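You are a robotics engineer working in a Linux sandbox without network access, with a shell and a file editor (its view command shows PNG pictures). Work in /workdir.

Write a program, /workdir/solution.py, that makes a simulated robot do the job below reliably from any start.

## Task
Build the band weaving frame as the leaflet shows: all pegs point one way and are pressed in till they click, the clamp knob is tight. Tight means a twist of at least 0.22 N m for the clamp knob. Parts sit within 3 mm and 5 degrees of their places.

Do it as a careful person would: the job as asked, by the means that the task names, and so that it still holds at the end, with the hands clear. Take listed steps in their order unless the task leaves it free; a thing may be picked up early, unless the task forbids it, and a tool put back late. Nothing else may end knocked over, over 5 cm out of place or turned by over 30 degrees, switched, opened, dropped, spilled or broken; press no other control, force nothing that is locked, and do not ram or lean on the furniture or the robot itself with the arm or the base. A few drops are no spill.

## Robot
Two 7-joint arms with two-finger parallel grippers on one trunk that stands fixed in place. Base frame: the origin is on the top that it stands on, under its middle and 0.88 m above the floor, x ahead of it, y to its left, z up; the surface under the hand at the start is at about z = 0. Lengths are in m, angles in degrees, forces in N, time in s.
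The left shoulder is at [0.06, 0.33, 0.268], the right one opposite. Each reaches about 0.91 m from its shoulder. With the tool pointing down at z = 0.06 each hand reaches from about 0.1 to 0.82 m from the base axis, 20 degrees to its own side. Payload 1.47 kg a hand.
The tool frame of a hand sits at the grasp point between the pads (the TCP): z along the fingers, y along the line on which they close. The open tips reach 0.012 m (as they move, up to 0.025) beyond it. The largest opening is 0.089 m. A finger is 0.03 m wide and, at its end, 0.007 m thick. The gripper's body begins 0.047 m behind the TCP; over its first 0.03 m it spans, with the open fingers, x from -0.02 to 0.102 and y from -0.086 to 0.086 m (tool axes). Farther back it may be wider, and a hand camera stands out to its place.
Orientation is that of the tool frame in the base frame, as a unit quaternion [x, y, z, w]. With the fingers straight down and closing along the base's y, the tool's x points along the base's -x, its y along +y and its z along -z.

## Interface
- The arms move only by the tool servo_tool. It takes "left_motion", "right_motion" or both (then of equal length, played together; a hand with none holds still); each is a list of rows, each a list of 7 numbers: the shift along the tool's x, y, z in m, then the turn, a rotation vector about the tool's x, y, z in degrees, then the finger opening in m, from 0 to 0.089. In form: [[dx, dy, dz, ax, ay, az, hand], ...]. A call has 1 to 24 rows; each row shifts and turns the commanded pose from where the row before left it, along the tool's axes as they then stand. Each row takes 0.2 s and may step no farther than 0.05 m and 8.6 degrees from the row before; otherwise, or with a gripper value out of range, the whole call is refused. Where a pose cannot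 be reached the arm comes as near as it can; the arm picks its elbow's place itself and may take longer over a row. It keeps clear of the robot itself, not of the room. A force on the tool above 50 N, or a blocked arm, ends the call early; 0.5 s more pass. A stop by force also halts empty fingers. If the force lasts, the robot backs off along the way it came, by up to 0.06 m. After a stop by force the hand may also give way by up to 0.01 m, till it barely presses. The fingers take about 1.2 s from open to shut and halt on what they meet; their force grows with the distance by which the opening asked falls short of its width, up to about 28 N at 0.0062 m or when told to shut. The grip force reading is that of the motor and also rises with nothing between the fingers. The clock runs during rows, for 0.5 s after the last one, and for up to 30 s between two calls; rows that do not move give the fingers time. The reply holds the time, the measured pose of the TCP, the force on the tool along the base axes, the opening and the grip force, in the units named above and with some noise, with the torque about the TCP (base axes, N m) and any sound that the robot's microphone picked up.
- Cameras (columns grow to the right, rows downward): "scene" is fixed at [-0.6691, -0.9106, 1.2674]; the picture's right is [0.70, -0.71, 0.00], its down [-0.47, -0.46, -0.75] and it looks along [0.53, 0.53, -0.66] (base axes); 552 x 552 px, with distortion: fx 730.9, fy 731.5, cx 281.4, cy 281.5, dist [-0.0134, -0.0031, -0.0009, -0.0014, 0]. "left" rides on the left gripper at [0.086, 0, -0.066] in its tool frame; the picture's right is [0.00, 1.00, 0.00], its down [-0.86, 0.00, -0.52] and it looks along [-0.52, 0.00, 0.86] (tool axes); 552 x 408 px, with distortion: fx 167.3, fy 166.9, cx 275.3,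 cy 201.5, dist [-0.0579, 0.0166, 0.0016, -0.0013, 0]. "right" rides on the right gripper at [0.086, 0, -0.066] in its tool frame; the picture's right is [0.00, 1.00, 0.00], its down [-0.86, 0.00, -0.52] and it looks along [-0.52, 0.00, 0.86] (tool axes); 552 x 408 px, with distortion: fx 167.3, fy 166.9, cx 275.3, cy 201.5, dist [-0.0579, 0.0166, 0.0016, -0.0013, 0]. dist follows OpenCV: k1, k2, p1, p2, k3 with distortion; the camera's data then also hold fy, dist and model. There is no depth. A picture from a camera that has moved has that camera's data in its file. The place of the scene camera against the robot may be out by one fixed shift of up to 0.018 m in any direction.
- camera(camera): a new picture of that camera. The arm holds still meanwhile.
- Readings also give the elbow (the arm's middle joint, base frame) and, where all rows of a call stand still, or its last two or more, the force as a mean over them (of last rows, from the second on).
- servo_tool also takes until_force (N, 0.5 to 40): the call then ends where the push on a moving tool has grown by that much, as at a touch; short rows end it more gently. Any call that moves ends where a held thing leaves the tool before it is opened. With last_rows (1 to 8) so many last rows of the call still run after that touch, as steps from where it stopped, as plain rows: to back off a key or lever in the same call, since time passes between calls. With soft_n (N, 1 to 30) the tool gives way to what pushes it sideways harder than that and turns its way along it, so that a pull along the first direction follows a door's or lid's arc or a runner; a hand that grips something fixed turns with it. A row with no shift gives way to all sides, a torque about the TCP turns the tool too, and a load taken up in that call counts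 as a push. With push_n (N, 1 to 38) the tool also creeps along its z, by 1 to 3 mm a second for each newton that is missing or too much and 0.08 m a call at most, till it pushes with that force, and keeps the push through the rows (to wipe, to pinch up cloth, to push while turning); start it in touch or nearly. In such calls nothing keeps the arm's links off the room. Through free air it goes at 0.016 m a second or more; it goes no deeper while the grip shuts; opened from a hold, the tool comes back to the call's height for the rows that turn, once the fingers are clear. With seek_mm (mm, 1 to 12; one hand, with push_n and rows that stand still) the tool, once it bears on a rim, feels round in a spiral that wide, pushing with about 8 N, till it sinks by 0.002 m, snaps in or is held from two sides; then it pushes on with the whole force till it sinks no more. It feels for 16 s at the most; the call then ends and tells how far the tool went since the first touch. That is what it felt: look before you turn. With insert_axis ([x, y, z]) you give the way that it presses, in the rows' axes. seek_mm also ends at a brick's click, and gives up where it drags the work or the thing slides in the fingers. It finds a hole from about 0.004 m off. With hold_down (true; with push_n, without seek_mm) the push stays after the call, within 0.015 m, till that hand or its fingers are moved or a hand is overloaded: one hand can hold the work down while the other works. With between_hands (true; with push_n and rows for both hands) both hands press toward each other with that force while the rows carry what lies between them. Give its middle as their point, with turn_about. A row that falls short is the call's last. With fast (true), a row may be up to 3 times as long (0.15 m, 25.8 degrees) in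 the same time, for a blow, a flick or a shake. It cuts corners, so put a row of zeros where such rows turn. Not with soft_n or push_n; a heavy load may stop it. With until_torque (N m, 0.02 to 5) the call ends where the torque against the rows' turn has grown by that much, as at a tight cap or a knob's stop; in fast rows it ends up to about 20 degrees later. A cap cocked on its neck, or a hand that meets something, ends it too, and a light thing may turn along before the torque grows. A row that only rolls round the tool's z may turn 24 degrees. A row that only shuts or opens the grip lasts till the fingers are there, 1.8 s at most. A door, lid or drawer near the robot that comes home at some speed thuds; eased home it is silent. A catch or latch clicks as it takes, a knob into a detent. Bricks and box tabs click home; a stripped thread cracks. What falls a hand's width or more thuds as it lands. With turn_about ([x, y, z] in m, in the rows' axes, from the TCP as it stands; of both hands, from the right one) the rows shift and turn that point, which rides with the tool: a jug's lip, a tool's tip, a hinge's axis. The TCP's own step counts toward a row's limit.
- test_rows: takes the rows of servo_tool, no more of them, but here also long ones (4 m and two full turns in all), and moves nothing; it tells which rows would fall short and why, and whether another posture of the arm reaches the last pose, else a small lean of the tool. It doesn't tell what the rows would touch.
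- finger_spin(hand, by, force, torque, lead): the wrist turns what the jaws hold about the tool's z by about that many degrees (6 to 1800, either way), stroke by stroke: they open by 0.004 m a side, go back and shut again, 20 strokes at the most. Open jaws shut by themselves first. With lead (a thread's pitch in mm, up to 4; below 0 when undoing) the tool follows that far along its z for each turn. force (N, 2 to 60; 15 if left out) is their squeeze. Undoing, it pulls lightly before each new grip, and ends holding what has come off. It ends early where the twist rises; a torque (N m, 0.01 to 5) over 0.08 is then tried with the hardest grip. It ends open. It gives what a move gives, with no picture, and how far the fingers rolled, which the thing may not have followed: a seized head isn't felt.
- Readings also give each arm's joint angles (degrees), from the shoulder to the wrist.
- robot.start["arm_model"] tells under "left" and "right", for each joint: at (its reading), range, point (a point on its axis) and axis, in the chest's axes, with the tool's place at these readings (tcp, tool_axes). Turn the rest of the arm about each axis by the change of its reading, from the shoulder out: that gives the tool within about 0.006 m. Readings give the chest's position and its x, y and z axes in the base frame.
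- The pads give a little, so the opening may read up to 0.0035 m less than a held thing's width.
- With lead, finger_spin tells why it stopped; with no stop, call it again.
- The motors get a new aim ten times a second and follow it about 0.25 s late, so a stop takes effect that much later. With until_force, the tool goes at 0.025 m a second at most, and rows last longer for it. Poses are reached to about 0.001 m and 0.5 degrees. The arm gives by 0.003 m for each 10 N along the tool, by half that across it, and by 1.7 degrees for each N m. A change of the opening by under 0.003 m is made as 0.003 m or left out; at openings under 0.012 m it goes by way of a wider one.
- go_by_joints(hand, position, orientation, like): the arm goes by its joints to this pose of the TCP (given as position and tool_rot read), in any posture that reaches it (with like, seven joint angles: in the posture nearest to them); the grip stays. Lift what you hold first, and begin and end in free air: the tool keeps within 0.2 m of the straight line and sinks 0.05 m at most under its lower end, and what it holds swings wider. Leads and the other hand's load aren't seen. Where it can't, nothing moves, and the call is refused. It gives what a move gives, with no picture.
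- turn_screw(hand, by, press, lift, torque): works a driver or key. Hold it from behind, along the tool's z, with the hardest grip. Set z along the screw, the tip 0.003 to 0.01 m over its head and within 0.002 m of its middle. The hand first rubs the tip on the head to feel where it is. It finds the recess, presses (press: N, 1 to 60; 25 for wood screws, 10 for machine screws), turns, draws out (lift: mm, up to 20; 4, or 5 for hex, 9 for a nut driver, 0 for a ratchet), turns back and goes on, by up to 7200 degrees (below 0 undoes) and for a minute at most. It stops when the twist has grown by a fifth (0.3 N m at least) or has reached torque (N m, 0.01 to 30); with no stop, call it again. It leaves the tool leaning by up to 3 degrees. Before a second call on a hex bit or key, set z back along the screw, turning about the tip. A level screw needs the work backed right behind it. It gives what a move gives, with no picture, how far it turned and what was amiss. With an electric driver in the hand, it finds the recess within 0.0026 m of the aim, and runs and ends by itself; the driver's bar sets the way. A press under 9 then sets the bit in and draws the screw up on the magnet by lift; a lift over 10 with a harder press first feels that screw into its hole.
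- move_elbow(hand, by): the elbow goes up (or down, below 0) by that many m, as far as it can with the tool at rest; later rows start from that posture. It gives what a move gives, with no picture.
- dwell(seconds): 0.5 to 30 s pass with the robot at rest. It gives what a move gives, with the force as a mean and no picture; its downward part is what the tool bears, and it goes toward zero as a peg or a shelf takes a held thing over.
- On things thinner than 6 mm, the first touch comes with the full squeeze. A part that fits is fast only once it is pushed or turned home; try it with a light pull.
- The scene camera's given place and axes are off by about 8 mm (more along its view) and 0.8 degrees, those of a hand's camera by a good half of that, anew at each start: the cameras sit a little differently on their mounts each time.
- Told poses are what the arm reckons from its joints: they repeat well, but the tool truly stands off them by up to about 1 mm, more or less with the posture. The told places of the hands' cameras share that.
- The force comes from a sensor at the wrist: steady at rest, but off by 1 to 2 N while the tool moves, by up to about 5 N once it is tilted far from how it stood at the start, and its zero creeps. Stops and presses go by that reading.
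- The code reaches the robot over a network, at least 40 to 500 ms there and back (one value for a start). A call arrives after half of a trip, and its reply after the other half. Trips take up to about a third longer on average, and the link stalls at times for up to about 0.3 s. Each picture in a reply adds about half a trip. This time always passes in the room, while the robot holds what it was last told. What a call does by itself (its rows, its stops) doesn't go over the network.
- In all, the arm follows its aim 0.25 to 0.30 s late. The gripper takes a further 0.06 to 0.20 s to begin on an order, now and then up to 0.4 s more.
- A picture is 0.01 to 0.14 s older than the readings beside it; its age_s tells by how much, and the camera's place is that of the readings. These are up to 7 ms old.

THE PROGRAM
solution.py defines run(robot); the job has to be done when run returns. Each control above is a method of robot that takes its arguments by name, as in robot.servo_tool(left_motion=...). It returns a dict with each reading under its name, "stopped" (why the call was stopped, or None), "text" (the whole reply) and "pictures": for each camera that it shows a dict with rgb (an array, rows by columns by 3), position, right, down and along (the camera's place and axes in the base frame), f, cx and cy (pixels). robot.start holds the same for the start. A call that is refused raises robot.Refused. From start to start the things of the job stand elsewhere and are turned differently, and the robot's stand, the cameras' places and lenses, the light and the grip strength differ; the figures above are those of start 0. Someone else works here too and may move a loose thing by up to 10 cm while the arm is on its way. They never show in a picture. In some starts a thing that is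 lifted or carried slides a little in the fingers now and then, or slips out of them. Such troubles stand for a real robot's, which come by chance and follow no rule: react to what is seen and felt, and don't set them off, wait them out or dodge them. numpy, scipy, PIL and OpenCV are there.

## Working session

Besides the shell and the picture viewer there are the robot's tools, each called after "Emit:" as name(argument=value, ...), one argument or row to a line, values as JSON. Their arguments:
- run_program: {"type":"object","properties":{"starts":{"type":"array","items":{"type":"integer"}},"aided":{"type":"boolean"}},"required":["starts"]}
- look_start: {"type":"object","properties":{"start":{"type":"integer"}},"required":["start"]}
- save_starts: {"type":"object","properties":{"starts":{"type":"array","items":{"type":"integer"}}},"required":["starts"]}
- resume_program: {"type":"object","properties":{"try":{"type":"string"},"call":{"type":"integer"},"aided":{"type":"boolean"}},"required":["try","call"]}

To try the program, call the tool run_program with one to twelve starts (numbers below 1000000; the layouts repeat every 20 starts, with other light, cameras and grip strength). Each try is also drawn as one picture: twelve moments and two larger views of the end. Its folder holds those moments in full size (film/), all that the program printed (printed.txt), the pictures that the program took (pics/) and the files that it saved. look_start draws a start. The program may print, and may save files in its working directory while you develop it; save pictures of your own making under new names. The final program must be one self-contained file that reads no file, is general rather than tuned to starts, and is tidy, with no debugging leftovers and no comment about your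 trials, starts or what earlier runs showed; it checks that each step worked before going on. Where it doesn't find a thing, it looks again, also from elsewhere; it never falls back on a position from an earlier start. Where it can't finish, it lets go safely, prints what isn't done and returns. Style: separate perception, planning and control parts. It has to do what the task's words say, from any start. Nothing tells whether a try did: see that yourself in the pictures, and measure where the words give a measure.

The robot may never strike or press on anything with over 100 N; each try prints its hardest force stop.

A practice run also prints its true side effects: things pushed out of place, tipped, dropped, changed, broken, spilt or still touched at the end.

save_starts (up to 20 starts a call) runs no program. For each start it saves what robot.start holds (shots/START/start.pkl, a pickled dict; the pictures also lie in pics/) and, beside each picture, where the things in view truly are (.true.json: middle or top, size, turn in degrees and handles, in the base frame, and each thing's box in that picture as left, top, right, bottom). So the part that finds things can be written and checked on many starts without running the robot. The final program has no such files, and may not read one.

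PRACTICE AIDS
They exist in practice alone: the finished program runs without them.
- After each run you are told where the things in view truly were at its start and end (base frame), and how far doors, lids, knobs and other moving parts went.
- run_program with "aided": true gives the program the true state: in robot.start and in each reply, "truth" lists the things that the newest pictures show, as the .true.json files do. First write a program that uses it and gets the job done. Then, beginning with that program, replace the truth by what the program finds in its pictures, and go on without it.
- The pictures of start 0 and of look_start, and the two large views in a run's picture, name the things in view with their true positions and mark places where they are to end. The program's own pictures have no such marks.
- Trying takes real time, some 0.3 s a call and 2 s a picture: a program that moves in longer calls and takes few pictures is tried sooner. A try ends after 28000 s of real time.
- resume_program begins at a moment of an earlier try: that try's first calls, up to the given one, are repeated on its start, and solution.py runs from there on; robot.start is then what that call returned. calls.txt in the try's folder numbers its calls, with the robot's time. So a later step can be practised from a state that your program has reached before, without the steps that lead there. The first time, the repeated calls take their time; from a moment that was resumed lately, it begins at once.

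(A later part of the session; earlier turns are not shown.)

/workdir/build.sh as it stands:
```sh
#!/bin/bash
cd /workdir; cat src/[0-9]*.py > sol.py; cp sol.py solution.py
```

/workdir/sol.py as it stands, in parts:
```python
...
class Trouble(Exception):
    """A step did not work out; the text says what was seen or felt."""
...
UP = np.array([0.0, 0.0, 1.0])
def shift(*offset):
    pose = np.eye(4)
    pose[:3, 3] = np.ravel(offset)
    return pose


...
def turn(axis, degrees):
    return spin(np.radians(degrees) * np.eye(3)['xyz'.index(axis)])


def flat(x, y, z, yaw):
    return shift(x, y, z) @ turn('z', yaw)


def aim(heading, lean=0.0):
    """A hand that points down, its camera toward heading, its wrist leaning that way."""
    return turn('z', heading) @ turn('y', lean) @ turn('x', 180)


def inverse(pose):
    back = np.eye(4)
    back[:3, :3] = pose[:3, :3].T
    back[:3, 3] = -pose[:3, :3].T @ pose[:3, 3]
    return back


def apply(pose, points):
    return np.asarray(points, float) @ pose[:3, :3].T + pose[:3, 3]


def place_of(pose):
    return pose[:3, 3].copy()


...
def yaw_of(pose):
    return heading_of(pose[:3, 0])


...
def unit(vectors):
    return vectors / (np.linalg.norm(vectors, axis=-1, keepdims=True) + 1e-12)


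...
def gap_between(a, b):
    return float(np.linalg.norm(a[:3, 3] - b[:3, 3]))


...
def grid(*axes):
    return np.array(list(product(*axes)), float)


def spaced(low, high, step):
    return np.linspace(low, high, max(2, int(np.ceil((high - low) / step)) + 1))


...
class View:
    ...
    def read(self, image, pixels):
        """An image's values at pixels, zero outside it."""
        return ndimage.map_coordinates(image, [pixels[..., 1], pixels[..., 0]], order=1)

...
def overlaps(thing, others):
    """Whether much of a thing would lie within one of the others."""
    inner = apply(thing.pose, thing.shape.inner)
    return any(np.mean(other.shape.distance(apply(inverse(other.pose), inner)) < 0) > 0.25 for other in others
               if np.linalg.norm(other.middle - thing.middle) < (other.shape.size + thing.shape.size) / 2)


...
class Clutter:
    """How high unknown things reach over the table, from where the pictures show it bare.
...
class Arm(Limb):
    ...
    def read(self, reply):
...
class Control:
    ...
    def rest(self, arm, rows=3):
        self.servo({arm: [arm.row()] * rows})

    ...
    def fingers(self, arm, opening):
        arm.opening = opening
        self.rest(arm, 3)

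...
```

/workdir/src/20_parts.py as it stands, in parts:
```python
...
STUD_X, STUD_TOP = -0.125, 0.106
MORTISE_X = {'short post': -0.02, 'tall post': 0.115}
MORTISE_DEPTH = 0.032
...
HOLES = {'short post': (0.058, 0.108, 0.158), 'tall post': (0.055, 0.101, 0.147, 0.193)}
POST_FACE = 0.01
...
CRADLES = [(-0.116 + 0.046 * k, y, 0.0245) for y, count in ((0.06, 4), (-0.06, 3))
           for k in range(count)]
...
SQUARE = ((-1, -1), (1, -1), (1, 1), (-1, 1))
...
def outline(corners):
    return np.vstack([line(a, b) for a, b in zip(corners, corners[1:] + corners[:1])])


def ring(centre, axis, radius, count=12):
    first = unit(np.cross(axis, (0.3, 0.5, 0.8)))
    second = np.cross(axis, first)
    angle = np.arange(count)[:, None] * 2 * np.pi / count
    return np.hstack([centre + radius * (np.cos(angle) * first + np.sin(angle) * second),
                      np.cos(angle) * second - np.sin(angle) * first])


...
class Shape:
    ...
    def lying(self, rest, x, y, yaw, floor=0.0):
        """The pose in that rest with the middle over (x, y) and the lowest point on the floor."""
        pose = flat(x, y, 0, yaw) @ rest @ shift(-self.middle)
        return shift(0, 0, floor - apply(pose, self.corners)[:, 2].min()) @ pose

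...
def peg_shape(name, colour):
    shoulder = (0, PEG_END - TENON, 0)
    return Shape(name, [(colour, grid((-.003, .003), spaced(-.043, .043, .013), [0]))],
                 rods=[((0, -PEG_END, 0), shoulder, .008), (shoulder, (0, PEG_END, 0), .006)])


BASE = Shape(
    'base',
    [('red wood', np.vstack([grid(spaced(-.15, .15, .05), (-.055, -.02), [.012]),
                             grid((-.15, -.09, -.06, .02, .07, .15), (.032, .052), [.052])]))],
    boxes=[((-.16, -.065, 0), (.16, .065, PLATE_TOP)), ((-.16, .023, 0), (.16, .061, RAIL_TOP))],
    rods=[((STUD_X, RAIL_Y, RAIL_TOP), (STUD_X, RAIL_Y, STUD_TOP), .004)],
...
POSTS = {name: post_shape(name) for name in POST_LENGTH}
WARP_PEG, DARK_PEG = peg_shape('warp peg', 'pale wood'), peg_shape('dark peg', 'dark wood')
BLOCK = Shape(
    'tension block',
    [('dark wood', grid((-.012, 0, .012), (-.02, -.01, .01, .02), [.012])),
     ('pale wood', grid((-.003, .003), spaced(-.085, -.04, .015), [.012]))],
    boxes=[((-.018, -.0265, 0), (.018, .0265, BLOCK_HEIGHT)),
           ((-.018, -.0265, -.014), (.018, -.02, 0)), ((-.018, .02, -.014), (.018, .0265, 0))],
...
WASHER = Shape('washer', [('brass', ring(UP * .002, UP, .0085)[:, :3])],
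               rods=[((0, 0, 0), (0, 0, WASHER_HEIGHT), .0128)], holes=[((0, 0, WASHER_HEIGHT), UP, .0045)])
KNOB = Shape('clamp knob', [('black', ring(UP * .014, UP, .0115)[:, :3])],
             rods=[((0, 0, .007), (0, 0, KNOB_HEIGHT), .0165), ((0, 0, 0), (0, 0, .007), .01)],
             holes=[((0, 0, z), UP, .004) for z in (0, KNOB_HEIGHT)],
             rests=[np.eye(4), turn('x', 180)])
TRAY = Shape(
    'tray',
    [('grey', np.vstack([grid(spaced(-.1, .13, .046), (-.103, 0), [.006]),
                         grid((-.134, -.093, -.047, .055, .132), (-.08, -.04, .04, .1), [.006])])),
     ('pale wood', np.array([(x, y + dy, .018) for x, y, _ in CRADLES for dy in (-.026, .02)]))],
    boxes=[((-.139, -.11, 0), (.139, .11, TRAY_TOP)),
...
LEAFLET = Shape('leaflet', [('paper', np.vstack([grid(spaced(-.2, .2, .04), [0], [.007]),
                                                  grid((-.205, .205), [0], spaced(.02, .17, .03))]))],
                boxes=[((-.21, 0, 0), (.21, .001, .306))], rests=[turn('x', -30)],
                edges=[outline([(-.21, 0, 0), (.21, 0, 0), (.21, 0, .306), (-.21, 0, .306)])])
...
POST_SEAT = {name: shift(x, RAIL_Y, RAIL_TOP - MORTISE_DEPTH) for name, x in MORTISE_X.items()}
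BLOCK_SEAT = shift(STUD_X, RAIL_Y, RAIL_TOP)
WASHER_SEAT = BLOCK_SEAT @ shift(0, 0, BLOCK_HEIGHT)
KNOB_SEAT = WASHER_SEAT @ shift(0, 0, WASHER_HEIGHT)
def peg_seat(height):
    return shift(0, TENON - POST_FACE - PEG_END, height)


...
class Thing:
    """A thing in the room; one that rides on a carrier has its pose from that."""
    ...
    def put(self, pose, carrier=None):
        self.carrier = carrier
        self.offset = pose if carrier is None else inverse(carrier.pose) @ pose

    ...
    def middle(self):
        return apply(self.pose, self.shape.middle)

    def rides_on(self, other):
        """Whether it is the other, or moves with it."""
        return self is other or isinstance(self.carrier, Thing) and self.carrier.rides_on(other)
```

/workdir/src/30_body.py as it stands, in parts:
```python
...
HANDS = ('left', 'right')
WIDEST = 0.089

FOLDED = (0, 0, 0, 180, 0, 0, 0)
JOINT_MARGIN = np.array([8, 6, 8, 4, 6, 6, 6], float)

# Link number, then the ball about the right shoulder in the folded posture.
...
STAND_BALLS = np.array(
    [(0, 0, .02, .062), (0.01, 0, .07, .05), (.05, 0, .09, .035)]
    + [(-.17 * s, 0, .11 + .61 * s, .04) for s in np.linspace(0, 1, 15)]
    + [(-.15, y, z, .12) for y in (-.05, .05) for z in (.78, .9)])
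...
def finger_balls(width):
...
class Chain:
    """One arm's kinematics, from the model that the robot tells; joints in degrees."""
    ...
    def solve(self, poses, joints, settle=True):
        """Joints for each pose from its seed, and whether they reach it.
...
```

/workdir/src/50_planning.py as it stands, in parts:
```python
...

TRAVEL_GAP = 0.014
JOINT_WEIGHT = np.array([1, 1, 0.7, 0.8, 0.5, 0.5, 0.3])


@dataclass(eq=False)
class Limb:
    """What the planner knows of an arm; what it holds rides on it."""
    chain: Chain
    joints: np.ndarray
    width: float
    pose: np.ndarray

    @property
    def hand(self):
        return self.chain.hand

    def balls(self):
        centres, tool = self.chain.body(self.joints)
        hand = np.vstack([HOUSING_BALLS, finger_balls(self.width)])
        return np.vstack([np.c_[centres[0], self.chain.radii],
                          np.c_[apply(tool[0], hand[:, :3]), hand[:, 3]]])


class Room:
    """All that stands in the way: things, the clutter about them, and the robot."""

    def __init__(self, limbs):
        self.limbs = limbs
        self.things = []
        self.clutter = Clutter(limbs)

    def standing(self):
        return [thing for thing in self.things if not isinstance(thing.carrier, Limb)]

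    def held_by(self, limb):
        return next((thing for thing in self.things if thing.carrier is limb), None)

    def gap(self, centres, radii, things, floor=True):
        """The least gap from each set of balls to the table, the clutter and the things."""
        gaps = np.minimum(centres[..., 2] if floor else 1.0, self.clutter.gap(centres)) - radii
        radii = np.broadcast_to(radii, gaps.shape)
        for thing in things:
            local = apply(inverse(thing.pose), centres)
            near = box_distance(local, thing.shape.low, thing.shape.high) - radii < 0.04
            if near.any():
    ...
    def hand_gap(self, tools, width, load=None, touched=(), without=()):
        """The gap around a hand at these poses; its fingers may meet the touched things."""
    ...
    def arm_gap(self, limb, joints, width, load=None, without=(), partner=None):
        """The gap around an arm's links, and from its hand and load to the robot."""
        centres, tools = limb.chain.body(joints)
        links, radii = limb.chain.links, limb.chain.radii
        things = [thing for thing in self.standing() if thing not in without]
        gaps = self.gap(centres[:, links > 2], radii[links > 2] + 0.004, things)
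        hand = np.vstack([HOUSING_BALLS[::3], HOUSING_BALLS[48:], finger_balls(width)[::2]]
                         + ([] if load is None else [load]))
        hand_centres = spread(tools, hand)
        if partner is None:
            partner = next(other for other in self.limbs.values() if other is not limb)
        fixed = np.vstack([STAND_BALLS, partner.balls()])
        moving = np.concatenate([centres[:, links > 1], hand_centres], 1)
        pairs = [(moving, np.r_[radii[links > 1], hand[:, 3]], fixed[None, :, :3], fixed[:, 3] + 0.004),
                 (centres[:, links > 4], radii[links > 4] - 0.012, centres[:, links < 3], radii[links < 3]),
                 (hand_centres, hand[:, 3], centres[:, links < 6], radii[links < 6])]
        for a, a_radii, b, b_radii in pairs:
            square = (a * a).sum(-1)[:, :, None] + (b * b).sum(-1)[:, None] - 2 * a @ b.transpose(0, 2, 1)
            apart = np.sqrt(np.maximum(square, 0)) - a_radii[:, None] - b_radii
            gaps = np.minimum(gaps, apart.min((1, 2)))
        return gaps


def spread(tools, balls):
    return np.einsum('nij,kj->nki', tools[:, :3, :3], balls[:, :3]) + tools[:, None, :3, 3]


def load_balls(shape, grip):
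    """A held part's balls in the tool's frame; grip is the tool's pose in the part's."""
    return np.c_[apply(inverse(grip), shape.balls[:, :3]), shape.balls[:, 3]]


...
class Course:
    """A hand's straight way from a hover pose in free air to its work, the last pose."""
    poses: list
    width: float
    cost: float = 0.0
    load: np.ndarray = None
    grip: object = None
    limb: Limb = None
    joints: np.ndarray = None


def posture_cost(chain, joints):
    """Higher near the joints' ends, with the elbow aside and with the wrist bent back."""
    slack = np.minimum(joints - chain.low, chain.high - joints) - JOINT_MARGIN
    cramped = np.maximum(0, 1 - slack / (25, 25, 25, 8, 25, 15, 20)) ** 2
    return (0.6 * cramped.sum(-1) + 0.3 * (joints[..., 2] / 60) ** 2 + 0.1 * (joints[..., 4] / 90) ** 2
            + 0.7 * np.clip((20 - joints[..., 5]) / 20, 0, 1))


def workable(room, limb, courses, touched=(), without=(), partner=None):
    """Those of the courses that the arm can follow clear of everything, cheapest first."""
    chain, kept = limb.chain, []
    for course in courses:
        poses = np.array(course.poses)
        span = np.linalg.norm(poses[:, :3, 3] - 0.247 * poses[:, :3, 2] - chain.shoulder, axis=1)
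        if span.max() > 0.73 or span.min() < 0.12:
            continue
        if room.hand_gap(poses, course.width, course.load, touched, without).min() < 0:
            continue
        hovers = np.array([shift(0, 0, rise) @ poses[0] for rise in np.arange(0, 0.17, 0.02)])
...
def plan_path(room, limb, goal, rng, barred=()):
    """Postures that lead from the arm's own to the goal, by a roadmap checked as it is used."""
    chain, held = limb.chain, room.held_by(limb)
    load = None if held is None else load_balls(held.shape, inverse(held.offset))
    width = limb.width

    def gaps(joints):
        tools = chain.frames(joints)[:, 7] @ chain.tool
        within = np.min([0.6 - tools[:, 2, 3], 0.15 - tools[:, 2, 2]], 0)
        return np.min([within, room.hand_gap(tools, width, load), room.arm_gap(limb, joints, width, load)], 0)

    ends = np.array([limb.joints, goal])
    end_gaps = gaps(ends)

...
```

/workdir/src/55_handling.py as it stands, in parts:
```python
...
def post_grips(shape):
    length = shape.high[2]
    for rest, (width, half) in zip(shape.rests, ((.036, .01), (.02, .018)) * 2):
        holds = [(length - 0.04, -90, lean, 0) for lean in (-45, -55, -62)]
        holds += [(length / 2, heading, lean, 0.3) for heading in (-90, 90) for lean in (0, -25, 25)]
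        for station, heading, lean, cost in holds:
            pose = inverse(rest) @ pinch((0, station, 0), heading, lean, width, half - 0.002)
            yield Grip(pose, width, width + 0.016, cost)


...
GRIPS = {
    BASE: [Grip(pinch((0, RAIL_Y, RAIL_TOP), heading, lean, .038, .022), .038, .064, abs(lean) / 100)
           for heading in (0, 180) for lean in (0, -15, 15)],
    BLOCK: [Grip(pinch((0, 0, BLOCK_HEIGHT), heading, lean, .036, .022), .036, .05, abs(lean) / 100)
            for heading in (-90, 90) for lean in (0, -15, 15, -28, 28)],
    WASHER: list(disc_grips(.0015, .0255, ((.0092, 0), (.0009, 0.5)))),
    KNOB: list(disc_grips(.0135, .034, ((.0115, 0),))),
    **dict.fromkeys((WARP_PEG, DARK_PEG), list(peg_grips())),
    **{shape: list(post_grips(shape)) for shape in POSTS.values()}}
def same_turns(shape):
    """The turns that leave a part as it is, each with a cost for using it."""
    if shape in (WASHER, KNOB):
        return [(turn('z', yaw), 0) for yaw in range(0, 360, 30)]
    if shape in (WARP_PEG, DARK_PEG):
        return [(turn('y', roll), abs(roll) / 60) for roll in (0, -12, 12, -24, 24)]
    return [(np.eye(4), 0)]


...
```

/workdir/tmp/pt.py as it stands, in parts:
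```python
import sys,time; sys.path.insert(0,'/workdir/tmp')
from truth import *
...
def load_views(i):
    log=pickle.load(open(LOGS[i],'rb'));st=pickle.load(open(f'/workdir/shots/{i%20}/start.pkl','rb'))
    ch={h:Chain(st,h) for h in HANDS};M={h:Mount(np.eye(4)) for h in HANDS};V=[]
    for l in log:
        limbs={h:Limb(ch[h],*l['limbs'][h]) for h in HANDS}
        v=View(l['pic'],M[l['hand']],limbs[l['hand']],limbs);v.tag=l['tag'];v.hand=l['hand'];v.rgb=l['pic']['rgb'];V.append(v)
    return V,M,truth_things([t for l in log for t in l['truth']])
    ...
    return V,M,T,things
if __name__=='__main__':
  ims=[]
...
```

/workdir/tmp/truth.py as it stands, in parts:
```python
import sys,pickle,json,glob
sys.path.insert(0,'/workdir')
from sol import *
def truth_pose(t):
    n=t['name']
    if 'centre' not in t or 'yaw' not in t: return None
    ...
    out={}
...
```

```bash
cd /workdir; python3 - <<'EOF'
import re
p='src/50_planning.py';s=open(p).read()
s=s.replace('''        self.things = []
        self.clutter = Clutter(limbs)

    def standing(self):''','''        self.things, self.lost = [], []
        self.clutter = Clutter(limbs)

    def of_shape(self, shape):
        return [thing for thing in self.things if thing.shape is shape]

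    def lose(self, thing):
        """Takes a thing off the list, and keeps in mind where it was last."""
        thing.put(thing.pose)
        self.things.remove(thing)
        self.lost.append(thing)

    def other(self, limb):
        return next(other for other in self.limbs.values() if other is not limb)

    def standing(self):''')
s=s.replace('''        return next((thing for thing in self.things if thing.carrier is limb), None)
''','''        return next((thing for thing in self.things if thing.carrier is limb), None)

    def load_of(self, limb):
        held = self.held_by(limb)
        return None if held is None else load_balls(held.shape, inverse(held.offset))
''')
s=s.replace('''        """The gap around an arm's links, and from its hand and load to the robot."""''','''        """The gap around an arm's links, and from its hand and load to the robot; partner gives
        the other arm's balls, if it is not to stay as it is."""''')
s=s.replace('''        if partner is None:
            partner = next(other for other in self.limbs.values() if other is not limb)
        fixed = np.vstack([STAND_BALLS, partner.balls()])
''','''        fixed = np.vstack([STAND_BALLS, self.other(limb).balls() if partner is None else partner])
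''')
s=s.replace('''    load: np.ndarray = None
    grip: object = None
    limb: Limb = None
    joints: np.ndarray = None
''','''    load: np.ndarray = None
    thing: Thing = None
    grip: object = None
    twin: np.ndarray = None
    seat: object = None
    limb: Limb = None
    joints: np.ndarray = None

    def tool_at(self, out):
        """The tool's pose that has the held thing so far out of its seat, as both are known now."""
        return shift(self.seat.outward * out) @ self.seat.pose @ self.twin @ inverse(self.thing.offset)

    @property
    def out(self):
        return (place_of(self.limb.pose) - place_of(self.tool_at(0))) @ self.seat.outward

    def swept(self):
        """The arm's balls at its work and just before."""
        return np.vstack([replace_posture(self.limb, joints, self.width).balls() for joints in self.joints[[1, -1]]])


def replace_posture(limb, joints, width):
    return Limb(limb.chain, np.array(joints, float), width, limb.chain.pose(joints))
''')
s=s.replace('''    chain, held = limb.chain, room.held_by(limb)
    load = None if held is None else load_balls(held.shape, inverse(held.offset))
    width = limb.width
''','''    chain, width, load = limb.chain, limb.width, room.load_of(limb)
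''')
s+='''

def way_out(room, limb):
    """The end of the straight move that best takes a hand from its work into free air."""
    load, back = room.load_of(limb), -limb.pose[:3, 2]
    if room.hand_gap(limb.pose[None], limb.width, load)[0] >= TRAVEL_GAP - 0.002:
        return None
    ways = [UP, back, UP + back, back * (1, 1, 0), *ring(UP * 0.6, UP, 1.0, 8)[:, :3]]
    lengths = np.arange(0, 0.17, 0.008)
    best, least = None, np.inf
    for rank, way in enumerate(unit(np.array(ways))):
        poses = np.array([shift(way * length) @ limb.pose for length in lengths])
        joints, reached = limb.chain.solve(poses, np.tile(limb.joints, (len(poses), 1)), settle=False)
        hand = room.hand_gap(poses, limb.width, load)
        gaps = np.array([hand, room.arm_gap(limb, joints, limb.width, load)])
        closer = np.maximum(0, np.minimum(gaps[:, :1], 0.005) - gaps).max(0)
        costs = (lengths + 0.004 * rank + 40 * np.maximum.accumulate(closer)
                 + 15 * np.maximum(0, TRAVEL_GAP + 0.004 - hand) + np.cumsum(~reached))
        if costs[1:].min() < least:
            best, least = poses[1 + costs[1:].argmin()], costs[1:].min()
    return best
'''
s=s.replace('''TRAVEL_GAP = 0.014
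''','''TRAVEL_GAP = 0.014
REST = np.array([-62.0, -30, 0, 118, 0, 92, 0])
''')
open(p,'w').write(s)

p='src/55_handling.py';s=open(p).read()
s=s.replace('''        holds += [(length / 2, heading, lean, 0.3) for heading in (-90, 90) for lean in (0, -25, 25)]
''','''        holds += [(0.65 * length, heading, lean, 0.1) for heading, lean in ((-90, -25), (-90, -36), (90, 20), (90, 29))]
        holds += [(length / 2, heading, lean, 0.3) for heading in (-90, 90) for lean in (0, -25, 25)]
''')
a=s.index('@dataclass(eq=False)\nclass Seat:')
s=s[:a]+'''@dataclass(eq=False)
class Seat:
    """Where a part is to go: a pose on an anchor, or in the room.

    The part comes from the way given, in the anchor's axes. It meets the seat's rim at the
    entry's distance, and the hand slides it in till it is short of the seat by so much.
    """
    offset: np.ndarray
    anchor: Thing = None
    entry: float = 0.015
    short: float = 0.0
    way: tuple = (0, 0, 1)
    cost: float = 0.0

    @property
    def pose(self):
        return self.offset if self.anchor is None else self.anchor.pose @ self.offset

    @property
    def outward(self):
        return np.array(self.way, float) if self.anchor is None else self.anchor.pose[:3, :3] @ self.way

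    @property
    def needs_backing(self):
        return self.way[2] == 0

    @property
    def back(self):
        """The post's face behind a peg's seat, as a pose whose y points away from it."""
        return self.anchor.pose @ shift(0, POST_FACE, self.offset[2, 3])


class Planner:
    """Chooses arms, grips and places, with the arm that does not work at its rest."""

    def __init__(self, room):
        self.room = room
        self.rests = {limb: replace_posture(limb, REST, WIDEST).balls() for limb in room.limbs.values()}
        self.backing_costs = {}

    def reachable(self, limb, courses, touched=(), without=()):
        return workable(self.room, limb, courses, touched, without, self.rests[self.room.other(limb)])

    def picks(self, limb, thing, grips):
        """Ways to take a thing where it lies."""
        courses = []
        for grip, (twin, cost) in product(grips, same_turns(thing.shape)):
            tool = thing.pose @ twin @ grip.pose
            if tool[2, 2] < -0.42 and abs(tool[2, 1]) < 0.43 and self.room.hand_gap(
                    tool[None], grip.width, touched=[thing])[0] >= 0:
                poses = [shift(0, 0, rise) @ tool for rise in (0.08, 0.03, 0.015, 0)]
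                courses.append(Course(poses, grip.opening, grip.cost + cost, None, thing, grip, twin))
        return self.reachable(limb, courses, touched=[thing])

    def placings(self, limb, thing, grips, seat):
        """Ways to bring a thing to a seat."""
        courses = []
        for grip, (twin, cost) in product(grips, same_turns(thing.shape)):
            tool = seat.pose @ twin @ grip.pose
            if tool[2, 2] < -0.3:
                lead = seat.entry + 0.018
                poses = [shift(seat.outward * out) @ tool for out in (lead, (lead + seat.short) / 2, seat.short)]
                load = load_balls(thing.shape, grip.pose) - (0, 0, 0, 0.002)
                courses.append(Course(poses, grip.opening, seat.cost + cost, load, thing, grip, twin, seat))
        return self.reachable(limb, courses, [seat.anchor], [thing])

    def pushes(self, limb, face, touched, partner):
        """Ways to set shut finger tips on an upright face, given as a pose whose y points away from it."""
        courses, tips = [], finger_balls(0.0)
        for heading, lean, roll in product(range(0, 181, 30), (30, 45, 60, 75), range(0, 360, 90)):
            hand = aim(heading, lean) @ turn('z', roll)
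            centres = apply(hand, tips[:, :3])
            depth = centres[:, 1] - tips[:, 3]
            touch = centres[depth < depth.min() + 0.0015].mean(0)
            tool = face @ shift(-touch[0], -depth.min(), -touch[2]) @ hand
            poses = [shift(face[:3, 1] * out) @ tool for out in (0.035, 0.0005)]
            courses.append(Course(poses, 0.0, abs(heading - 90) / 120 + (75 - lean) / 120))
        return workable(self.room, limb, courses, touched, partner=partner)

    def backings(self, course):
        """Ways for the other hand to bear the post against a course that presses a peg in."""
        return self.pushes(self.room.other(course.limb), course.seat.back, [course.seat.anchor], course.swept())

    def backing_cost(self, course):
        """What a course costs more for the other hand's part in it."""
        if course.seat.needs_backing and course not in self.backing_costs:
            self.backing_costs[course] = min([np.inf] + [max(0, way.cost - 1.3) for way in self.backings(course)])
        return self.backing_costs.get(course, 0.0)

    def ends(self, thing, seat):
        return {limb: self.placings(limb, thing, GRIPS[thing.shape], seat) for limb in self.room.limbs.values()}

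    def best_pick(self, things, ends):
        """The pick that leads most cheaply to one of the placings, and that cost."""
        pairs = [(pick.cost + placing.cost, pick, placing) for thing in things for limb, placings in ends.items()
                 for pick in self.picks(limb, thing, dict.fromkeys(placing.grip for placing in placings))
                 for placing in placings if placing.grip is pick.grip]
        best, least = None, np.inf
        for cost, pick, placing in sorted(pairs, key=lambda pair: pair[0]):
            if cost < least and cost + self.backing_cost(placing) < least:
                best, least = pick, cost + self.backing_cost(placing)
        return best, least

    def free_places(self, thing):
        """Where a thing can be laid down: in an empty cradle, or on the bare table."""
        shape, room = thing.shape, self.room
        others = [other for other in room.standing() if not other.rides_on(thing)]
        places = [Seat(shift(cradle), tray, 0.012) for tray in room.of_shape(TRAY) for cradle in CRADLES
                  if shape in PEGS and not overlaps(Thing(shape, tray.pose @ shift(cradle)), others)]
        spots = grid(np.arange(0.18, 0.41, 0.03), np.arange(-0.5, 0.5, 0.03),
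                     [0] if shape in (WASHER, KNOB) else range(0, 360, 30))
        poses = np.array([shape.lying(shape.rests[0], *spot) for spot in spots])
        gaps = room.gap(spread(poses, shape.balls), shape.balls[:, 3], others, floor=False)
        costs = 0.5 + 30 * (0.04 - gaps) + 2 * np.hypot(spots[:, 0] - 0.32, (spots[:, 1] - thing.middle[1]) / 2)
        return places + [Seat(poses[k], cost=costs[k]) for k in np.argsort(costs) if gaps[k] > 0.016][:400]

    def stopovers(self, thing, ends):
        """Free places for a thing from which a pick leads to one of the placings."""
        was = (thing.offset, thing.carrier)
        for place in self.free_places(thing) if any(ends.values()) else []:
            thing.put(place.pose)
            onward = self.best_pick([thing], ends)[1]
            thing.offset, thing.carrier = was
            if onward < np.inf:
                yield replace(place, cost=place.cost + onward)

    def first_pick(self, things, seat):
        """The pick to begin with and where to take the thing: to the seat if that goes well,
        else to a stopover."""
        ends = self.ends(things[0], seat)
        best, least = self.best_pick(things, ends)
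        place = seat
        if least > 3.0 + seat.cost and things[0].shape is not BASE:
            for thing in things:
                for stopover in islice(self.stopovers(thing, ends), 10):
                    pick, cost = self.best_pick([thing], self.ends(thing, stopover))
                    if cost < least:
                        best, least, place = pick, cost, stopover
                    if least < 4.0 and place is not seat:
                        return best, place
        if best is None:
            raise Trouble(f'no hand can bring the {things[0].shape.name} to its place')
        return best, place

    def onward(self, thing, grip, places):
        """The way to the first of the places that a thing can reach in this grip."""
        for place in places:
            for course in self.placings(thing.carrier, thing, [grip], place):
                if self.backing_cost(course) < np.inf:
                    return course
        raise Trouble(f'there is no place for the {thing.shape.name} in this grip')

    def strokes(self, knob):
        """A course down onto the knob and round with it, as far as there is room."""
        grip = GRIPS[KNOB][0]
        for sweep in (240, 180, 120, 60):
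            courses = []
            for yaw in range(0, 360, 15):
                tool = knob.pose @ turn('z', yaw) @ grip.pose
                poses = [shift(0, 0, 0.05) @ tool] + [tool @ turn('z', roll) for roll in range(0, sweep + 1, 15)]
                gap = self.room.hand_gap(np.array(poses), grip.opening, touched=self.room.things).min()
                courses.append(Course(poses, grip.opening, 100 * max(0, 0.012 - gap), None, knob, grip))
            found = [course for limb in self.room.limbs.values() for course in self.reachable(limb, courses, [knob])]
            if found and (min(course.cost for course in found) < 1.2 or sweep == 60):
                return min(found, key=lambda course: course.cost), sweep
        raise Trouble('no hand has room to turn the knob')

    def outlooks(self, limb, target, aims):
        """Ways to look at a target, from (heading, lean, distance) in the order of liking."""
        poses = [shift(target) @ aim(heading, lean) @ shift(-CAMERA_PLACE - distance * CAMERA_SIGHT)
                 for heading, lean, distance in aims]
        found = self.reachable(limb, [Course([pose], WIDEST, 0.1 * k) for k, pose in enumerate(poses)])
        return [replace(course, cost=course.cost + 8 * gap_between(*course.poses)) for course in found]

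    def work_places(self, base):
        """Free places for the base at which both arms work well: the pegs' heads toward the far
        side, the posts toward the robot."""
        others = [other for other in self.room.standing() if not other.rides_on(base)]
        spots = grid(np.arange(0.27, 0.335, 0.01), np.arange(-0.2, 0.15, 0.01), np.arange(85, 116, 5))
        poses = np.array([flat(x, y, 0, yaw) for x, y, yaw in spots])
        rim = np.vstack([outline([(x * .16, y * .065, .004) for x, y in SQUARE])[:, :3],
                         grid(spaced(-.16, .16, .02), spaced(-.065, .065, .02), [.004])])
        gaps = self.room.gap(spread(poses, rim), 0.0, others, floor=False)
        costs = (np.abs(spots - (0.31, 0.08, 100)) / (0.05, 0.12, 25)).sum(1) + 120 * np.maximum(0, 0.022 - gaps)
        return [Seat(poses[k], cost=costs[k]) for k in np.argsort(costs) if gaps[k] > 0.008][:60:3]
'''
s=s.replace('(WARP_PEG, DARK_PEG), list','PEGS, list').replace('if shape in (WARP_PEG, DARK_PEG):','if shape in PEGS:')
open(p,'w').write(s)
p='src/20_parts.py';s=open(p).read()
s=s.replace("WARP_PEG, DARK_PEG = peg_shape(","PEGS = WARP_PEG, DARK_PEG = peg_shape(")
open(p,'w').write(s)
p='src/30_body.py';s=open(p).read()
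s=s.replace("WIDEST = 0.089\n","""WIDEST = 0.089

# A hand camera's place on its tool, and a line of sight that passes well clear of the fingers.
CAMERA_PLACE, CAMERA_SIGHT = np.array([0.086, 0, -0.066]), unit(np.array([-0.2, 0, 1.0]))
""")
open(p,'w').write(s)
EOF
./build.sh; cd tmp; cat > plan.py <<'EOF'
import sys,time; sys.path.insert(0,'/workdir/tmp')
from truth import *
np.set_printoptions(precision=3,suppress=True,linewidth=200)
SH={s.name:s for s in [BASE,*POSTS.values(),WARP_PEG,DARK_PEG,BLOCK,WASHER,KNOB,TRAY,LEAFLET]}
def scene(i):
    H,things=pickle.load(open(f'/workdir/tmp/scene{i}.pkl','rb'));st=pickle.load(open(f'/workdir/shots/{i%20}/start.pkl','rb'))
    limbs={}
    for h in HANDS:
        ch=Chain(st,h);limbs[h]=Limb(ch,REST.copy(),WIDEST,ch.pose(REST))
    room=Room(limbs);room.clutter.heights=H
    room.things=[Thing(SH[n],p) for n,p in things]
    if i==17:
        lf=room.things[0];room.clutter.heights[(room.clutter.points[:,:,0,0]<0.62)&(room.clutter.points[:,:,0,0]>.4)&(abs(room.clutter.points[:,:,0,1]-.045)<.23)]=0;lf.put(shift(0,.1,0)@lf.pose)
    return room,Planner(room),limbs
def desc(c):
    t=c.poses[-1];return f'{c.limb.hand[0]} c{c.cost:.2f} z{t[:3,2].round(2)} q{c.joints[-1].round().astype(int)}'
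def gi(th,c): return GRIPS[th.shape].index(c.grip) if c.grip in GRIPS[th.shape] else -1
def bring(P,ths,seat):
    th=ths[0]
    for k in range(3):
        t0=time.time()
        try: pick,place=P.first_pick(ths,seat)
        except Trouble as e: print('  TROUBLE',e,round(time.time()-t0,1));break
        th=pick.thing;th.put(th.pose,pick.limb)
        pl=P.onward(th,pick.grip,[place])
        print(f'  {th.shape.name} g{gi(th,pick)} pick {desc(pick)} -> {"seat" if place is seat else place.pose[:2,3]} {desc(pl)} {time.time()-t0:.1f}s')
        if place is seat:
            if seat.needs_backing: b=P.backings(pl);print('      back',len(b),desc(b[0]))
            break
        th.put(place.pose)
    th.put(seat.pose,seat.anchor)
if __name__=='__main__':
  for i in map(int,sys.argv[1:]):
    print('==',i);room,P,limbs=scene(i)
    by=room.of_shape
    base=by(BASE)[0];t0=time.time();W=P.work_places(base)
    print('base',base.pose[:2,3],round(yaw_of(base.pose)),'->',[(w.pose[:2,3],round(yaw_of(w.pose))) for w in W[:2]],[l.pose[:3,3] for l in limbs.values()])
    bring(P,[base],W[0])
    posts={n:by(s)[0] for n,s in POSTS.items()}
    for n,p in posts.items(): bring(P,[p],Seat(POST_SEAT[n],base,.032))
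    for n,p in posts.items():
        for k,h in enumerate(HOLES[n]):
            sh=DARK_PEG if (n,k)==('short post',1) else WARP_PEG
            bring(P,[t for t in by(sh) if t.carrier is None],Seat(peg_seat(h),p,.014,.003,(0,-1,0)))
    bring(P,by(BLOCK),Seat(BLOCK_SEAT,base,.0445))
    bring(P,by(WASHER),Seat(WASHER_SEAT,base,.0205,.0095))
    bring(P,by(KNOB),Seat(KNOB_SEAT,base,.0175,.0065))
    by(KNOB)[0].put(base.pose@KNOB_SEAT@shift(0,0,.0065),base);t0=time.time();c,sw=P.strokes(by(KNOB)[0]);print('  strokes',sw,desc(c),c.joints[2].round(),round(time.time()-t0,1))
EOF
(python3 plan.py 0 7 > p0.txt 2>&1 &) ; python3 plan.py 1 17 > p1.txt 2>&1; sleep 20; cat p0.txt p1.txt
```

```text
== 0
base [ 0.266 -0.122] 118 -> [(array([ 0.31, -0.13]), 95), (array([ 0.3 , -0.13]), 95)] [array([0.208, 0.608, 0.391]), array([ 0.208, -0.608,  0.391])]
  base g1 pick l c0.99 z[-0.12  0.23 -0.97] q[105  38 -42 101  28  68 169] -> seat l c2.42 z[-0.02  0.26 -0.97] q[ 68  31  -1 101  -5  63 165] 0.9s
  short post g10 pick r c2.04 z[ 0. -0. -1.] q[  95  -22  -81  162  132  -30 -125] -> [ 0.18 -0.26] r c3.94 z[ 0. -0. -1.] q[100 -53 -74 177 -72  54   7] 7.2s
  short post g3 pick l c1.50 z[-0.   -0.42 -0.91] q[  64   26   -1  121 -133  -15  109] -> seat l c0.48 z[-0.9  -0.08 -0.42] q[ 44  50  -1  71  46 108  43] 1.1s
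  tall post g8 pick r c1.75 z[-0.42  0.07 -0.91] q[-118   46   91  155  -51   72 -149] -> seat r c0.33 z[-0.9  -0.08 -0.42] q[ 36  33  -1  99  29 108  23] 1.1s
  warp peg g1 pick r c0.10 z[-0.  0. -1.] q[  67   40    0   94    0   47 -113] -> seat r c1.62 z[-0.02  0.21 -0.98] q[140 -76 -80 133 108 -75 -92] 9.6s
      back 15 l c0.60 z[ 0.7   0.06 -0.71] q[ 85  22   1 117 -57  58  40]
  dark peg g19 pick r c1.46 z[-0.    0.41 -0.91] q[ 82  33  -6 112  38  13  43] -> seat r c1.37 z[-0.04  0.41 -0.91] q[  48  -36  -28  163   10   42 -169] 7.0s
      back 5 l c0.77 z[ 0.5   0.04 -0.87] q[  81   21    0  119  -43   47 -152]
  warp peg g0 pick l c1.23 z[-0.14  0.21 -0.97] q[  74  -35  -41  177  -34   51 -111] -> seat l c0.36 z[ 0.12  0.22 -0.97] q[ 63  26   0  86 -12  76  71] 14.6s
      back 24 r c1.08 z[ 0.45 -0.21 -0.87] q[ 67 -46   4 163 -30  69 -73]
  warp peg g2 pick r c0.20 z[ 0.14  0.   -0.99] q[  71   46    0   84  -10   49 -102] -> seat r c0.67 z[-0.12 -0.22 -0.97] q[ 49  14   0 120  -3  60  47] 5.2s
      back 17 l c0.83 z[ 0.71  0.5  -0.5 ] q[ 90  27   1 119 -46  83 -27]
  warp peg g5 pick r c0.26 z[ 0.21  0.   -0.98] q[  71   58    0   62  -13   57 -103] -> seat r c0.86 z[-0.17 -0.41 -0.89] q[ 55  15   0 112  -6  80  55] 5.0s
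      back 26 l c0.75 z[ 0.41  0.88 -0.26] q[ 85  36   1 106 -30 109 -18]
  warp peg g2 pick r c0.30 z[ 0.14 -0.21 -0.97] q[  71   38   -1   95  -13   56 -103] -> seat r c0.87 z[-0.1  -0.41 -0.9 ] q[ 53  15   0 104 -10  85  53] 5.3s
      back 19 l c0.83 z[ 0.41  0.88 -0.26] q[ 86  30   0 106 -31 113 -21]
  warp peg g21 pick r c0.82 z[-0.34  0.2  -0.92] q[68 49  2 78 27 53 50] -> seat r c0.86 z[ 0.31  0.41 -0.86] q[  62  -38  -11  160  -13   28 -119] 5.9s
      back 3 l c1.42 z[ 0.55 -0.79 -0.26] q[  69  -42   -2  172 -152   28 -113]
  TROUBLE no hand can bring the tension block to its place 6.6
  washer g0 pick l c0.93 z[ 0. -0. -1.] q[ 76 -29 -43 177 -40  31 102] -> seat l c0.00 z[ 0. -0. -1.] q[ 70  37   0  84   0  59 105] 3.1s
  clamp knob g4 pick l c1.01 z[-0.37 -0.21 -0.91] q[ 101  -12  -61  162   23   34 -129] -> seat l c0.01 z[-0.35 -0.24 -0.91] q[  61   34    0   89   30   57 -100] 3.0s
  strokes 240 l c0.55 z[ 0. -0. -1.] q[  69   36    1   84   -1   60 -150] [ 99.  44. -42.  82.  31.  65.  72.] 0.6
== 7
base [ 0.236 -0.036] 162 -> [(array([ 0.31, -0.03]), 100), (array([ 0.31, -0.02]), 95)] [array([0.207, 0.608, 0.391]), array([ 0.208, -0.608,  0.391])]
  base g0 pick l c1.74 z[ 0.  0. -1.] q[  78   35  -15   98 -169  -48   41] -> seat l c1.93 z[ 0.  0. -1.] q[ 160  -78  -87  131  -79   84 -149] 0.5s
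  short post g10 pick l c0.53 z[-0. -0. -1.] q[ 75  37  -2 100   2  43  56] -> [ 0.135 -0.092] l c2.42 z[-0. -0. -1.] q[ 77  26  -1 118   1  35  16] 1.9s
  short post g4 pick l c1.01 z[-0.29  0.51 -0.81] q[  72   65    0   48    7  101 -169] -> seat l c0.33 z[-0.8  -0.14 -0.59] q[ 39  27  -1 102  38  93  36] 1.1s
  tall post g8 pick r c1.80 z[-0.42  0.01 -0.91] q[  65  -11  -69  159  -14   51 -169] -> seat r c0.13 z[-0.89 -0.16 -0.42] q[ 45  46  -1  78  34 113  31] 1.0s
  warp peg g2 pick r c0.21 z[ 0.14  0.   -0.99] q[  72   47    0   81  -10   50 -102] -> seat r c0.84 z[-0.07 -0.42 -0.9 ] q[ 50  18   0 115 -13  69  49] 5.8s
      back 16 l c0.80 z[ 0.24  0.66 -0.71] q[ 79  29   0 112 -22  81 -20]
  dark peg g21 pick r c0.71 z[-0.34  0.2  -0.92] q[70 63  0 54 26 62 56] -> [0.34  0.283] r c1.88 z[-0.34 -0.   -0.94] q[59 70 -1 38 18 84 55] 13.7s
  dark peg g13 pick r c1.05 z[ 0.42  0.19 -0.89] q[ 73  42  -5  96 -38  28 105] -> seat r c0.83 z[-0.35 -0.44 -0.83] q[  48   19    0  106   -2   90 -136] 6.9s
      back 13 l c0.75 z[-0.17  0.95 -0.26] q[ 74  54   0  72  -8 129  -7]
  warp peg g21 pick r c0.53 z[-0.34 -0.   -0.94] q[70 64 -1 49 20 75 63] -> seat r c0.86 z[ 0.27  0.44 -0.86] q[  54  -38  -11  166    1   22 -142] 13.0s
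      back 1 l c1.72 z[ 0.62 -0.74 -0.26] q[ 87  17  -1 168  35 -79 -86]
  warp peg g1 pick r c0.16 z[-0.  0. -1.] q[  70   61    0   55    0   64 -110] -> seat r c0.40 z[ 0.07 -0.4  -0.91] q[ 63  31   0  96 -15  73  60] 13.2s
      back 3 l c3.02 z[ 0.12 -0.7  -0.71] q[ 81  28 -32 177 -32 -70   2]
  warp peg g2 pick r c0.54 z[ 0.14  0.21 -0.97] q[ 67  59   9  64 -16  45 -98] -> seat r c0.40 z[-0.07 -0.42 -0.9 ] q[61 32  0 85 -8 86 55] 6.6s
      back 9 l c1.39 z[-0.15  0.85 -0.5 ] q[ 71  21   0 122  -8  96  -5]
  warp peg g19 pick r c1.01 z[-0.    0.41 -0.91] q[70 69 -5 48 20 42 56] -> [0.34  0.375] r c1.10 z[-0.    0.21 -0.98] q[68 66 -3 48  9 55 63] 40.8s
  warp peg g1 pick r c0.30 z[-0.    0.21 -0.98] q[  71   61    0   59    5   49 -112] -> seat r c0.60 z[ 0.07 -0.4  -0.91] q[ 63  25   0  89 -14  85  57] 4.6s
      back 12 l c1.10 z[ 0.47 -0.17 -0.87] q[  71  -50    0  170  -33   45 -108]
  warp peg g12 pick l c1.93 z[-0.21 -0.   -0.98] q[-131  -58   89  155 -119  -60   84] -> seat l c0.65 z[ 0.24 -0.16 -0.96] q[  57  -41   -7  155  -12   49 -112] 47.6s
      back 2 r c1.97 z[ 0.33  0.91 -0.26] q[ 112  -45  -56  164 -169   31 -136]
  tension block g0 pick r c0.02 z[-0.  0. -1.] q[  61   40    0   90    0   50 -119] -> seat r c1.46 z[ 0. -0. -1.] q[146 -57 -84 143 116 -67 -85] 0.6s
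  washer g1 pick l c1.13 z[-0.13  0.22 -0.97] q[ 55 -32 -33 177 -34  50  -6] -> seat l c0.02 z[-0.04  0.25 -0.97] q[ 66  32   0  90  -4  73 -12] 2.7s
  clamp knob g4 pick r c0.17 z[-0.37 -0.21 -0.91] q[  68   45    0   83   16   73 -149] -> seat r c0.33 z[-0.07  0.42 -0.91] q[ 52 -39 -36 169   4  39 -82] 2.9s
  strokes 240 l c0.52 z[ 0. -0. -1.] q[  65   20    0  109    0   51 -135] [ 98.  25. -37. 108.  18.  53.  92.] 0.8
== 1
base [ 0.28  -0.025] 82 -> [(array([ 0.31, -0.02]), 100), (array([ 0.3 , -0.02]), 95)] [array([0.207, 0.608, 0.391]), array([ 0.208, -0.608,  0.391])]
  base g0 pick l c1.19 z[ 0. -0. -1.] q[ 158  -88  -83  137  -84   93 -162] -> seat l c1.93 z[ 0.  0. -1.] q[ 157  -73  -88  133  -77   80 -150] 0.5s
  short post g3 pick l c0.41 z[-0.42 -0.05 -0.91] q[  64   44    0   88   27   60 -125] -> seat l c0.40 z[-0.89 -0.16 -0.42] q[ 36  33  -1  98  42 102  33] 1.1s
  tall post g3 pick r c0.91 z[-0.42 -0.07 -0.91] q[-89 -36  98 148  37  62 145] -> seat r c0.02 z[-0.89 -0.16 -0.42] q[ 45  45  -1  74  36 117  34] 1.1s
  warp peg g5 pick r c0.26 z[ 0.21  0.   -0.98] q[  70   50    0   77  -14   50 -102] -> seat r c0.86 z[-0.14 -0.43 -0.89] q[ 53  16   0 118  -9  72  51] 5.6s
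      back 17 l c0.82 z[ 0.3   0.81 -0.5 ] q[ 81  37   0 103 -25  96 -18]
  dark peg g21 pick r c0.74 z[-0.35  0.19 -0.92] q[72 63 -1 53 27 63 55] -> [0.329 0.289] r c1.30 z[-0.34 -0.01 -0.94] q[60 70 -1 36 18 84 55] 8.7s
  dark peg g2 pick r c0.43 z[ 0.14  0.   -0.99] q[  72   47    1   80  -11   50 -102] -> seat r c0.87 z[-0.07 -0.42 -0.9 ] q[ 51  15   0 110 -13  77  48] 5.2s
      back 18 l c0.88 z[-0.17  0.95 -0.26] q[ 74  52   0  76  -8 127  -7]
  warp peg g3 pick r c0.20 z[-0.  0. -1.] q[  68   69    0   41    0   70 -113] -> seat r c1.81 z[-0.07  0.4  -0.91] q[150 -69 -69 124 119 -70 -91] 13.7s
      back 16 l c0.72 z[ 0.74  0.62 -0.26] q[  86   31    8  103  -50  110 -122]
  warp peg g2 pick r c0.76 z[ 0.14  0.21 -0.97] q[ 68  59   9  64 -16  45 -98] -> seat r c0.31 z[-0.1  -0.23 -0.97] q[56 29  2 99 -3 67 51] 7.3s
      back 4 l c2.42 z[ 0.24  0.66 -0.71] q[ 77  41   1 105 157 -76  72]
  warp peg g21 pick r c0.71 z[-0.34 -0.01 -0.94] q[70 64  1 48 18 76 64] -> [0.328 0.381] r c1.28 z[-0.35  0.38 -0.86] q[61 69 -1 46 35 60 39] 28.7s
  warp peg g1 pick r c0.38 z[-0.    0.21 -0.98] q[  70   61    4   58    1   49 -110] -> seat r c0.48 z[ 0.07 -0.4  -0.91] q[ 64  29   0  91 -14  80  59] 4.2s
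      back 6 l c1.04 z[ 0.3   0.81 -0.5 ] q[  80   18    0  120  -26   97 -109]
  warp peg g19 pick r c1.09 z[-0.01  0.41 -0.91] q[70 69 -4 47 18 42 57] -> [0.328 0.381] r c1.16 z[-0.    0.21 -0.98] q[69 67 -3 47  9 55 63] 39.1s
  warp peg g1 pick r c0.38 z[-0.    0.21 -0.98] q[  70   61    4   58    1   49 -110] -> seat r c0.57 z[ 0.07 -0.4  -0.91] q[ 64  27   0  87 -14  86  57] 4.8s
      back 13 l c1.16 z[ 0.47 -0.17 -0.87] q[ 72 -54  -1 172 -33  47  71]
  warp peg g12 pick l c2.08 z[-0.21 -0.   -0.98] q[-132  -54   88  157 -122  -56   84] -> seat l c0.86 z[ 0.27 -0.36 -0.89] q[  55  -52  -13  165  -10   40 -116] 43.4s
      back 4 r c1.71 z[ 0.33  0.91 -0.26] q[ 114  -42  -56  163 -169   32 -133]
  tension block g7 pick r c0.15 z[-0.26 -0.   -0.97] q[58 47  0 76 14 66 50] -> seat r c0.74 z[ 0.25  0.04 -0.97] q[  45  -31   -7  174  -26   25 -128] 0.6s
  washer g1 pick l c0.99 z[-0.13  0.22 -0.97] q[ 71 -45 -55 177 -50  62   7] -> seat l c0.05 z[-0.17  0.2  -0.97] q[63 31  0 92  4 72 11] 2.8s
  clamp knob g4 pick r c0.20 z[-0.36 -0.22 -0.91] q[  69   45    0   82   16   73 -149] -> seat r c0.26 z[-0.07  0.42 -0.91] q[ 54 -38 -36 168   5  38 -81] 3.0s
  strokes 120 l c0.70 z[-0. -0. -1.] q[ 16  30  55 110 -30  56 -85] [ 34.  22.  34. 111. -16.  52.  25.] 3.0
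== 17
base [ 0.244 -0.068] 0 -> [(array([ 0.32, -0.06]), 105), (array([ 0.31, -0.06]), 110)] [array([0.208, 0.608, 0.391]), array([ 0.208, -0.608,  0.391])]
  TROUBLE no hand can bring the base to its place 0.0
  short post g8 pick r c2.29 z[-0.42 -0.06 -0.91] q[141 -89 -92 149 113 -84 100] -> [ 0.135 -0.032] r c2.69 z[-0.21  0.37 -0.91] q[ 99 -38 -87 177 -48  18 -57] 8.2s
  short post g6 pick l c0.32 z[-0.24  0.42 -0.87] q[71 42  0 89  6 77  8] -> seat l c0.25 z[-0.84 -0.23 -0.48] q[  38   34    0   95   45   96 -141] 1.0s
  tall post g3 pick r c1.00 z[-0.42 -0.06 -0.91] q[  97  -34  -97  149  -39   63 -153] -> seat r c0.01 z[-0.88 -0.23 -0.42] q[ 44  41  -1  80  30 118  28] 1.0s
  warp peg g0 pick r c0.12 z[-0.14  0.   -0.99] q[  68   66    0   45    8   72 -115] -> seat r c1.69 z[ 0.24 -0.35 -0.9 ] q[  57   33    0  101  153  -60 -123] 6.7s
      back 11 l c0.71 z[ 0.68  0.18 -0.71] q[ 84  19   0 123 -53  61 -44]
  dark peg g21 pick r c0.71 z[-0.34  0.2  -0.92] q[70 63  0 54 26 62 56] -> [0.34  0.329] r c1.85 z[-0.34  0.2  -0.92] q[59 67  1 45 24 70 48] 12.6s
  dark peg g11 pick r c0.26 z[ 0.21 -0.   -0.98] q[ 71  60  -1  58 -12  59  77] -> seat r c1.17 z[-0.2  -0.05 -0.98] q[-55 -58  78 128  54  90 162] 6.5s
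      back 2 l c2.05 z[ 0.22 -0.84 -0.5 ] q[ 68  25  -2 153 -10 -59   1]
  warp peg g11 pick r c0.26 z[ 0.21 -0.   -0.98] q[ 70  49  -2  78 -13  49  77] -> seat r c1.25 z[-0.2  -0.05 -0.98] q[-53 -52  73 124  47  93 165] 16.5s
      back 1 l c3.16 z[ 0.22 -0.84 -0.5 ] q[ 158  -23  -92  140 -169   20  -35]
  warp peg g0 pick r c0.30 z[-0.14  0.21 -0.97] q[  67   65    2   50   12   57 -119] -> seat r c0.68 z[ 0.19 -0.16 -0.97] q[ 60  15   0 121 -19  48  58] 4.9s
      back 4 l c1.01 z[ 0.22  0.84 -0.5 ] q[ 80  27   0 122 -21  89 -12]
  warp peg g21 pick r c0.54 z[-0.34 -0.   -0.94] q[69 64  0 49 19 75 63] -> [0.34  0.375] r c1.39 z[-0.34  0.38 -0.86] q[60 68 -1 47 35 60 39] 27.8s
  warp peg g1 pick r c0.30 z[-0.    0.21 -0.98] q[  71   61    0   59    5   49 -112] -> seat r c0.67 z[ 0.05 -0.2  -0.98] q[ 58  14   0 113 -10  62  49] 4.3s
      back 22 l c0.61 z[ 0.25  0.93 -0.26] q[ 82  31   0 114 -23 108 -13]
  warp peg g19 pick r c0.90 z[-0.    0.41 -0.91] q[66 68  4 49  9 41 61] -> seat r c1.79 z[-0.  0. -1.] q[  73   28  -22   87 -169  -67   34] 5.4s
      back 2 l c0.88 z[ 0.25  0.93 -0.26] q[ 82  26   0 114 -23 113 -15]
  warp peg g12 pick l c1.93 z[-0.21 -0.   -0.98] q[-131  -58   89  155 -119  -60   84] -> seat l c0.84 z[ 0.3  -0.33 -0.89] q[  50  -42    0  161   -2   34 -111] 53.0s
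      back 6 r c1.78 z[-0.25  0.93 -0.26] q[126 -51 -68 157 116  13   9]
  tension block g5 pick l c1.38 z[ 0.  0. -1.] q[  99  -18  -69  162  -36   30 -169] -> seat l c0.32 z[-0.  0. -1.] q[  64   30    0  100    0   50 -101] 0.4s
  washer g1 pick l c1.16 z[-0.    0.26 -0.97] q[ 86 -65 -70 177 -70  81  -6] -> seat l c0.00 z[-0.07  0.25 -0.97] q[65 41  0 76 -2 78 -9] 2.7s
  clamp knob g4 pick r c0.17 z[-0.37 -0.21 -0.91] q[  68   45    0   83   16   73 -149] -> seat r c0.51 z[-0.11  0.41 -0.91] q[ 53 -36 -45 164   0  44 -91] 3.0s
  strokes 240 l c0.33 z[ 0. -0. -1.] q[  64   27    0   99    0   54 -131] [ 98.  34. -41.  98.  26.  58.  93.] 0.6
```

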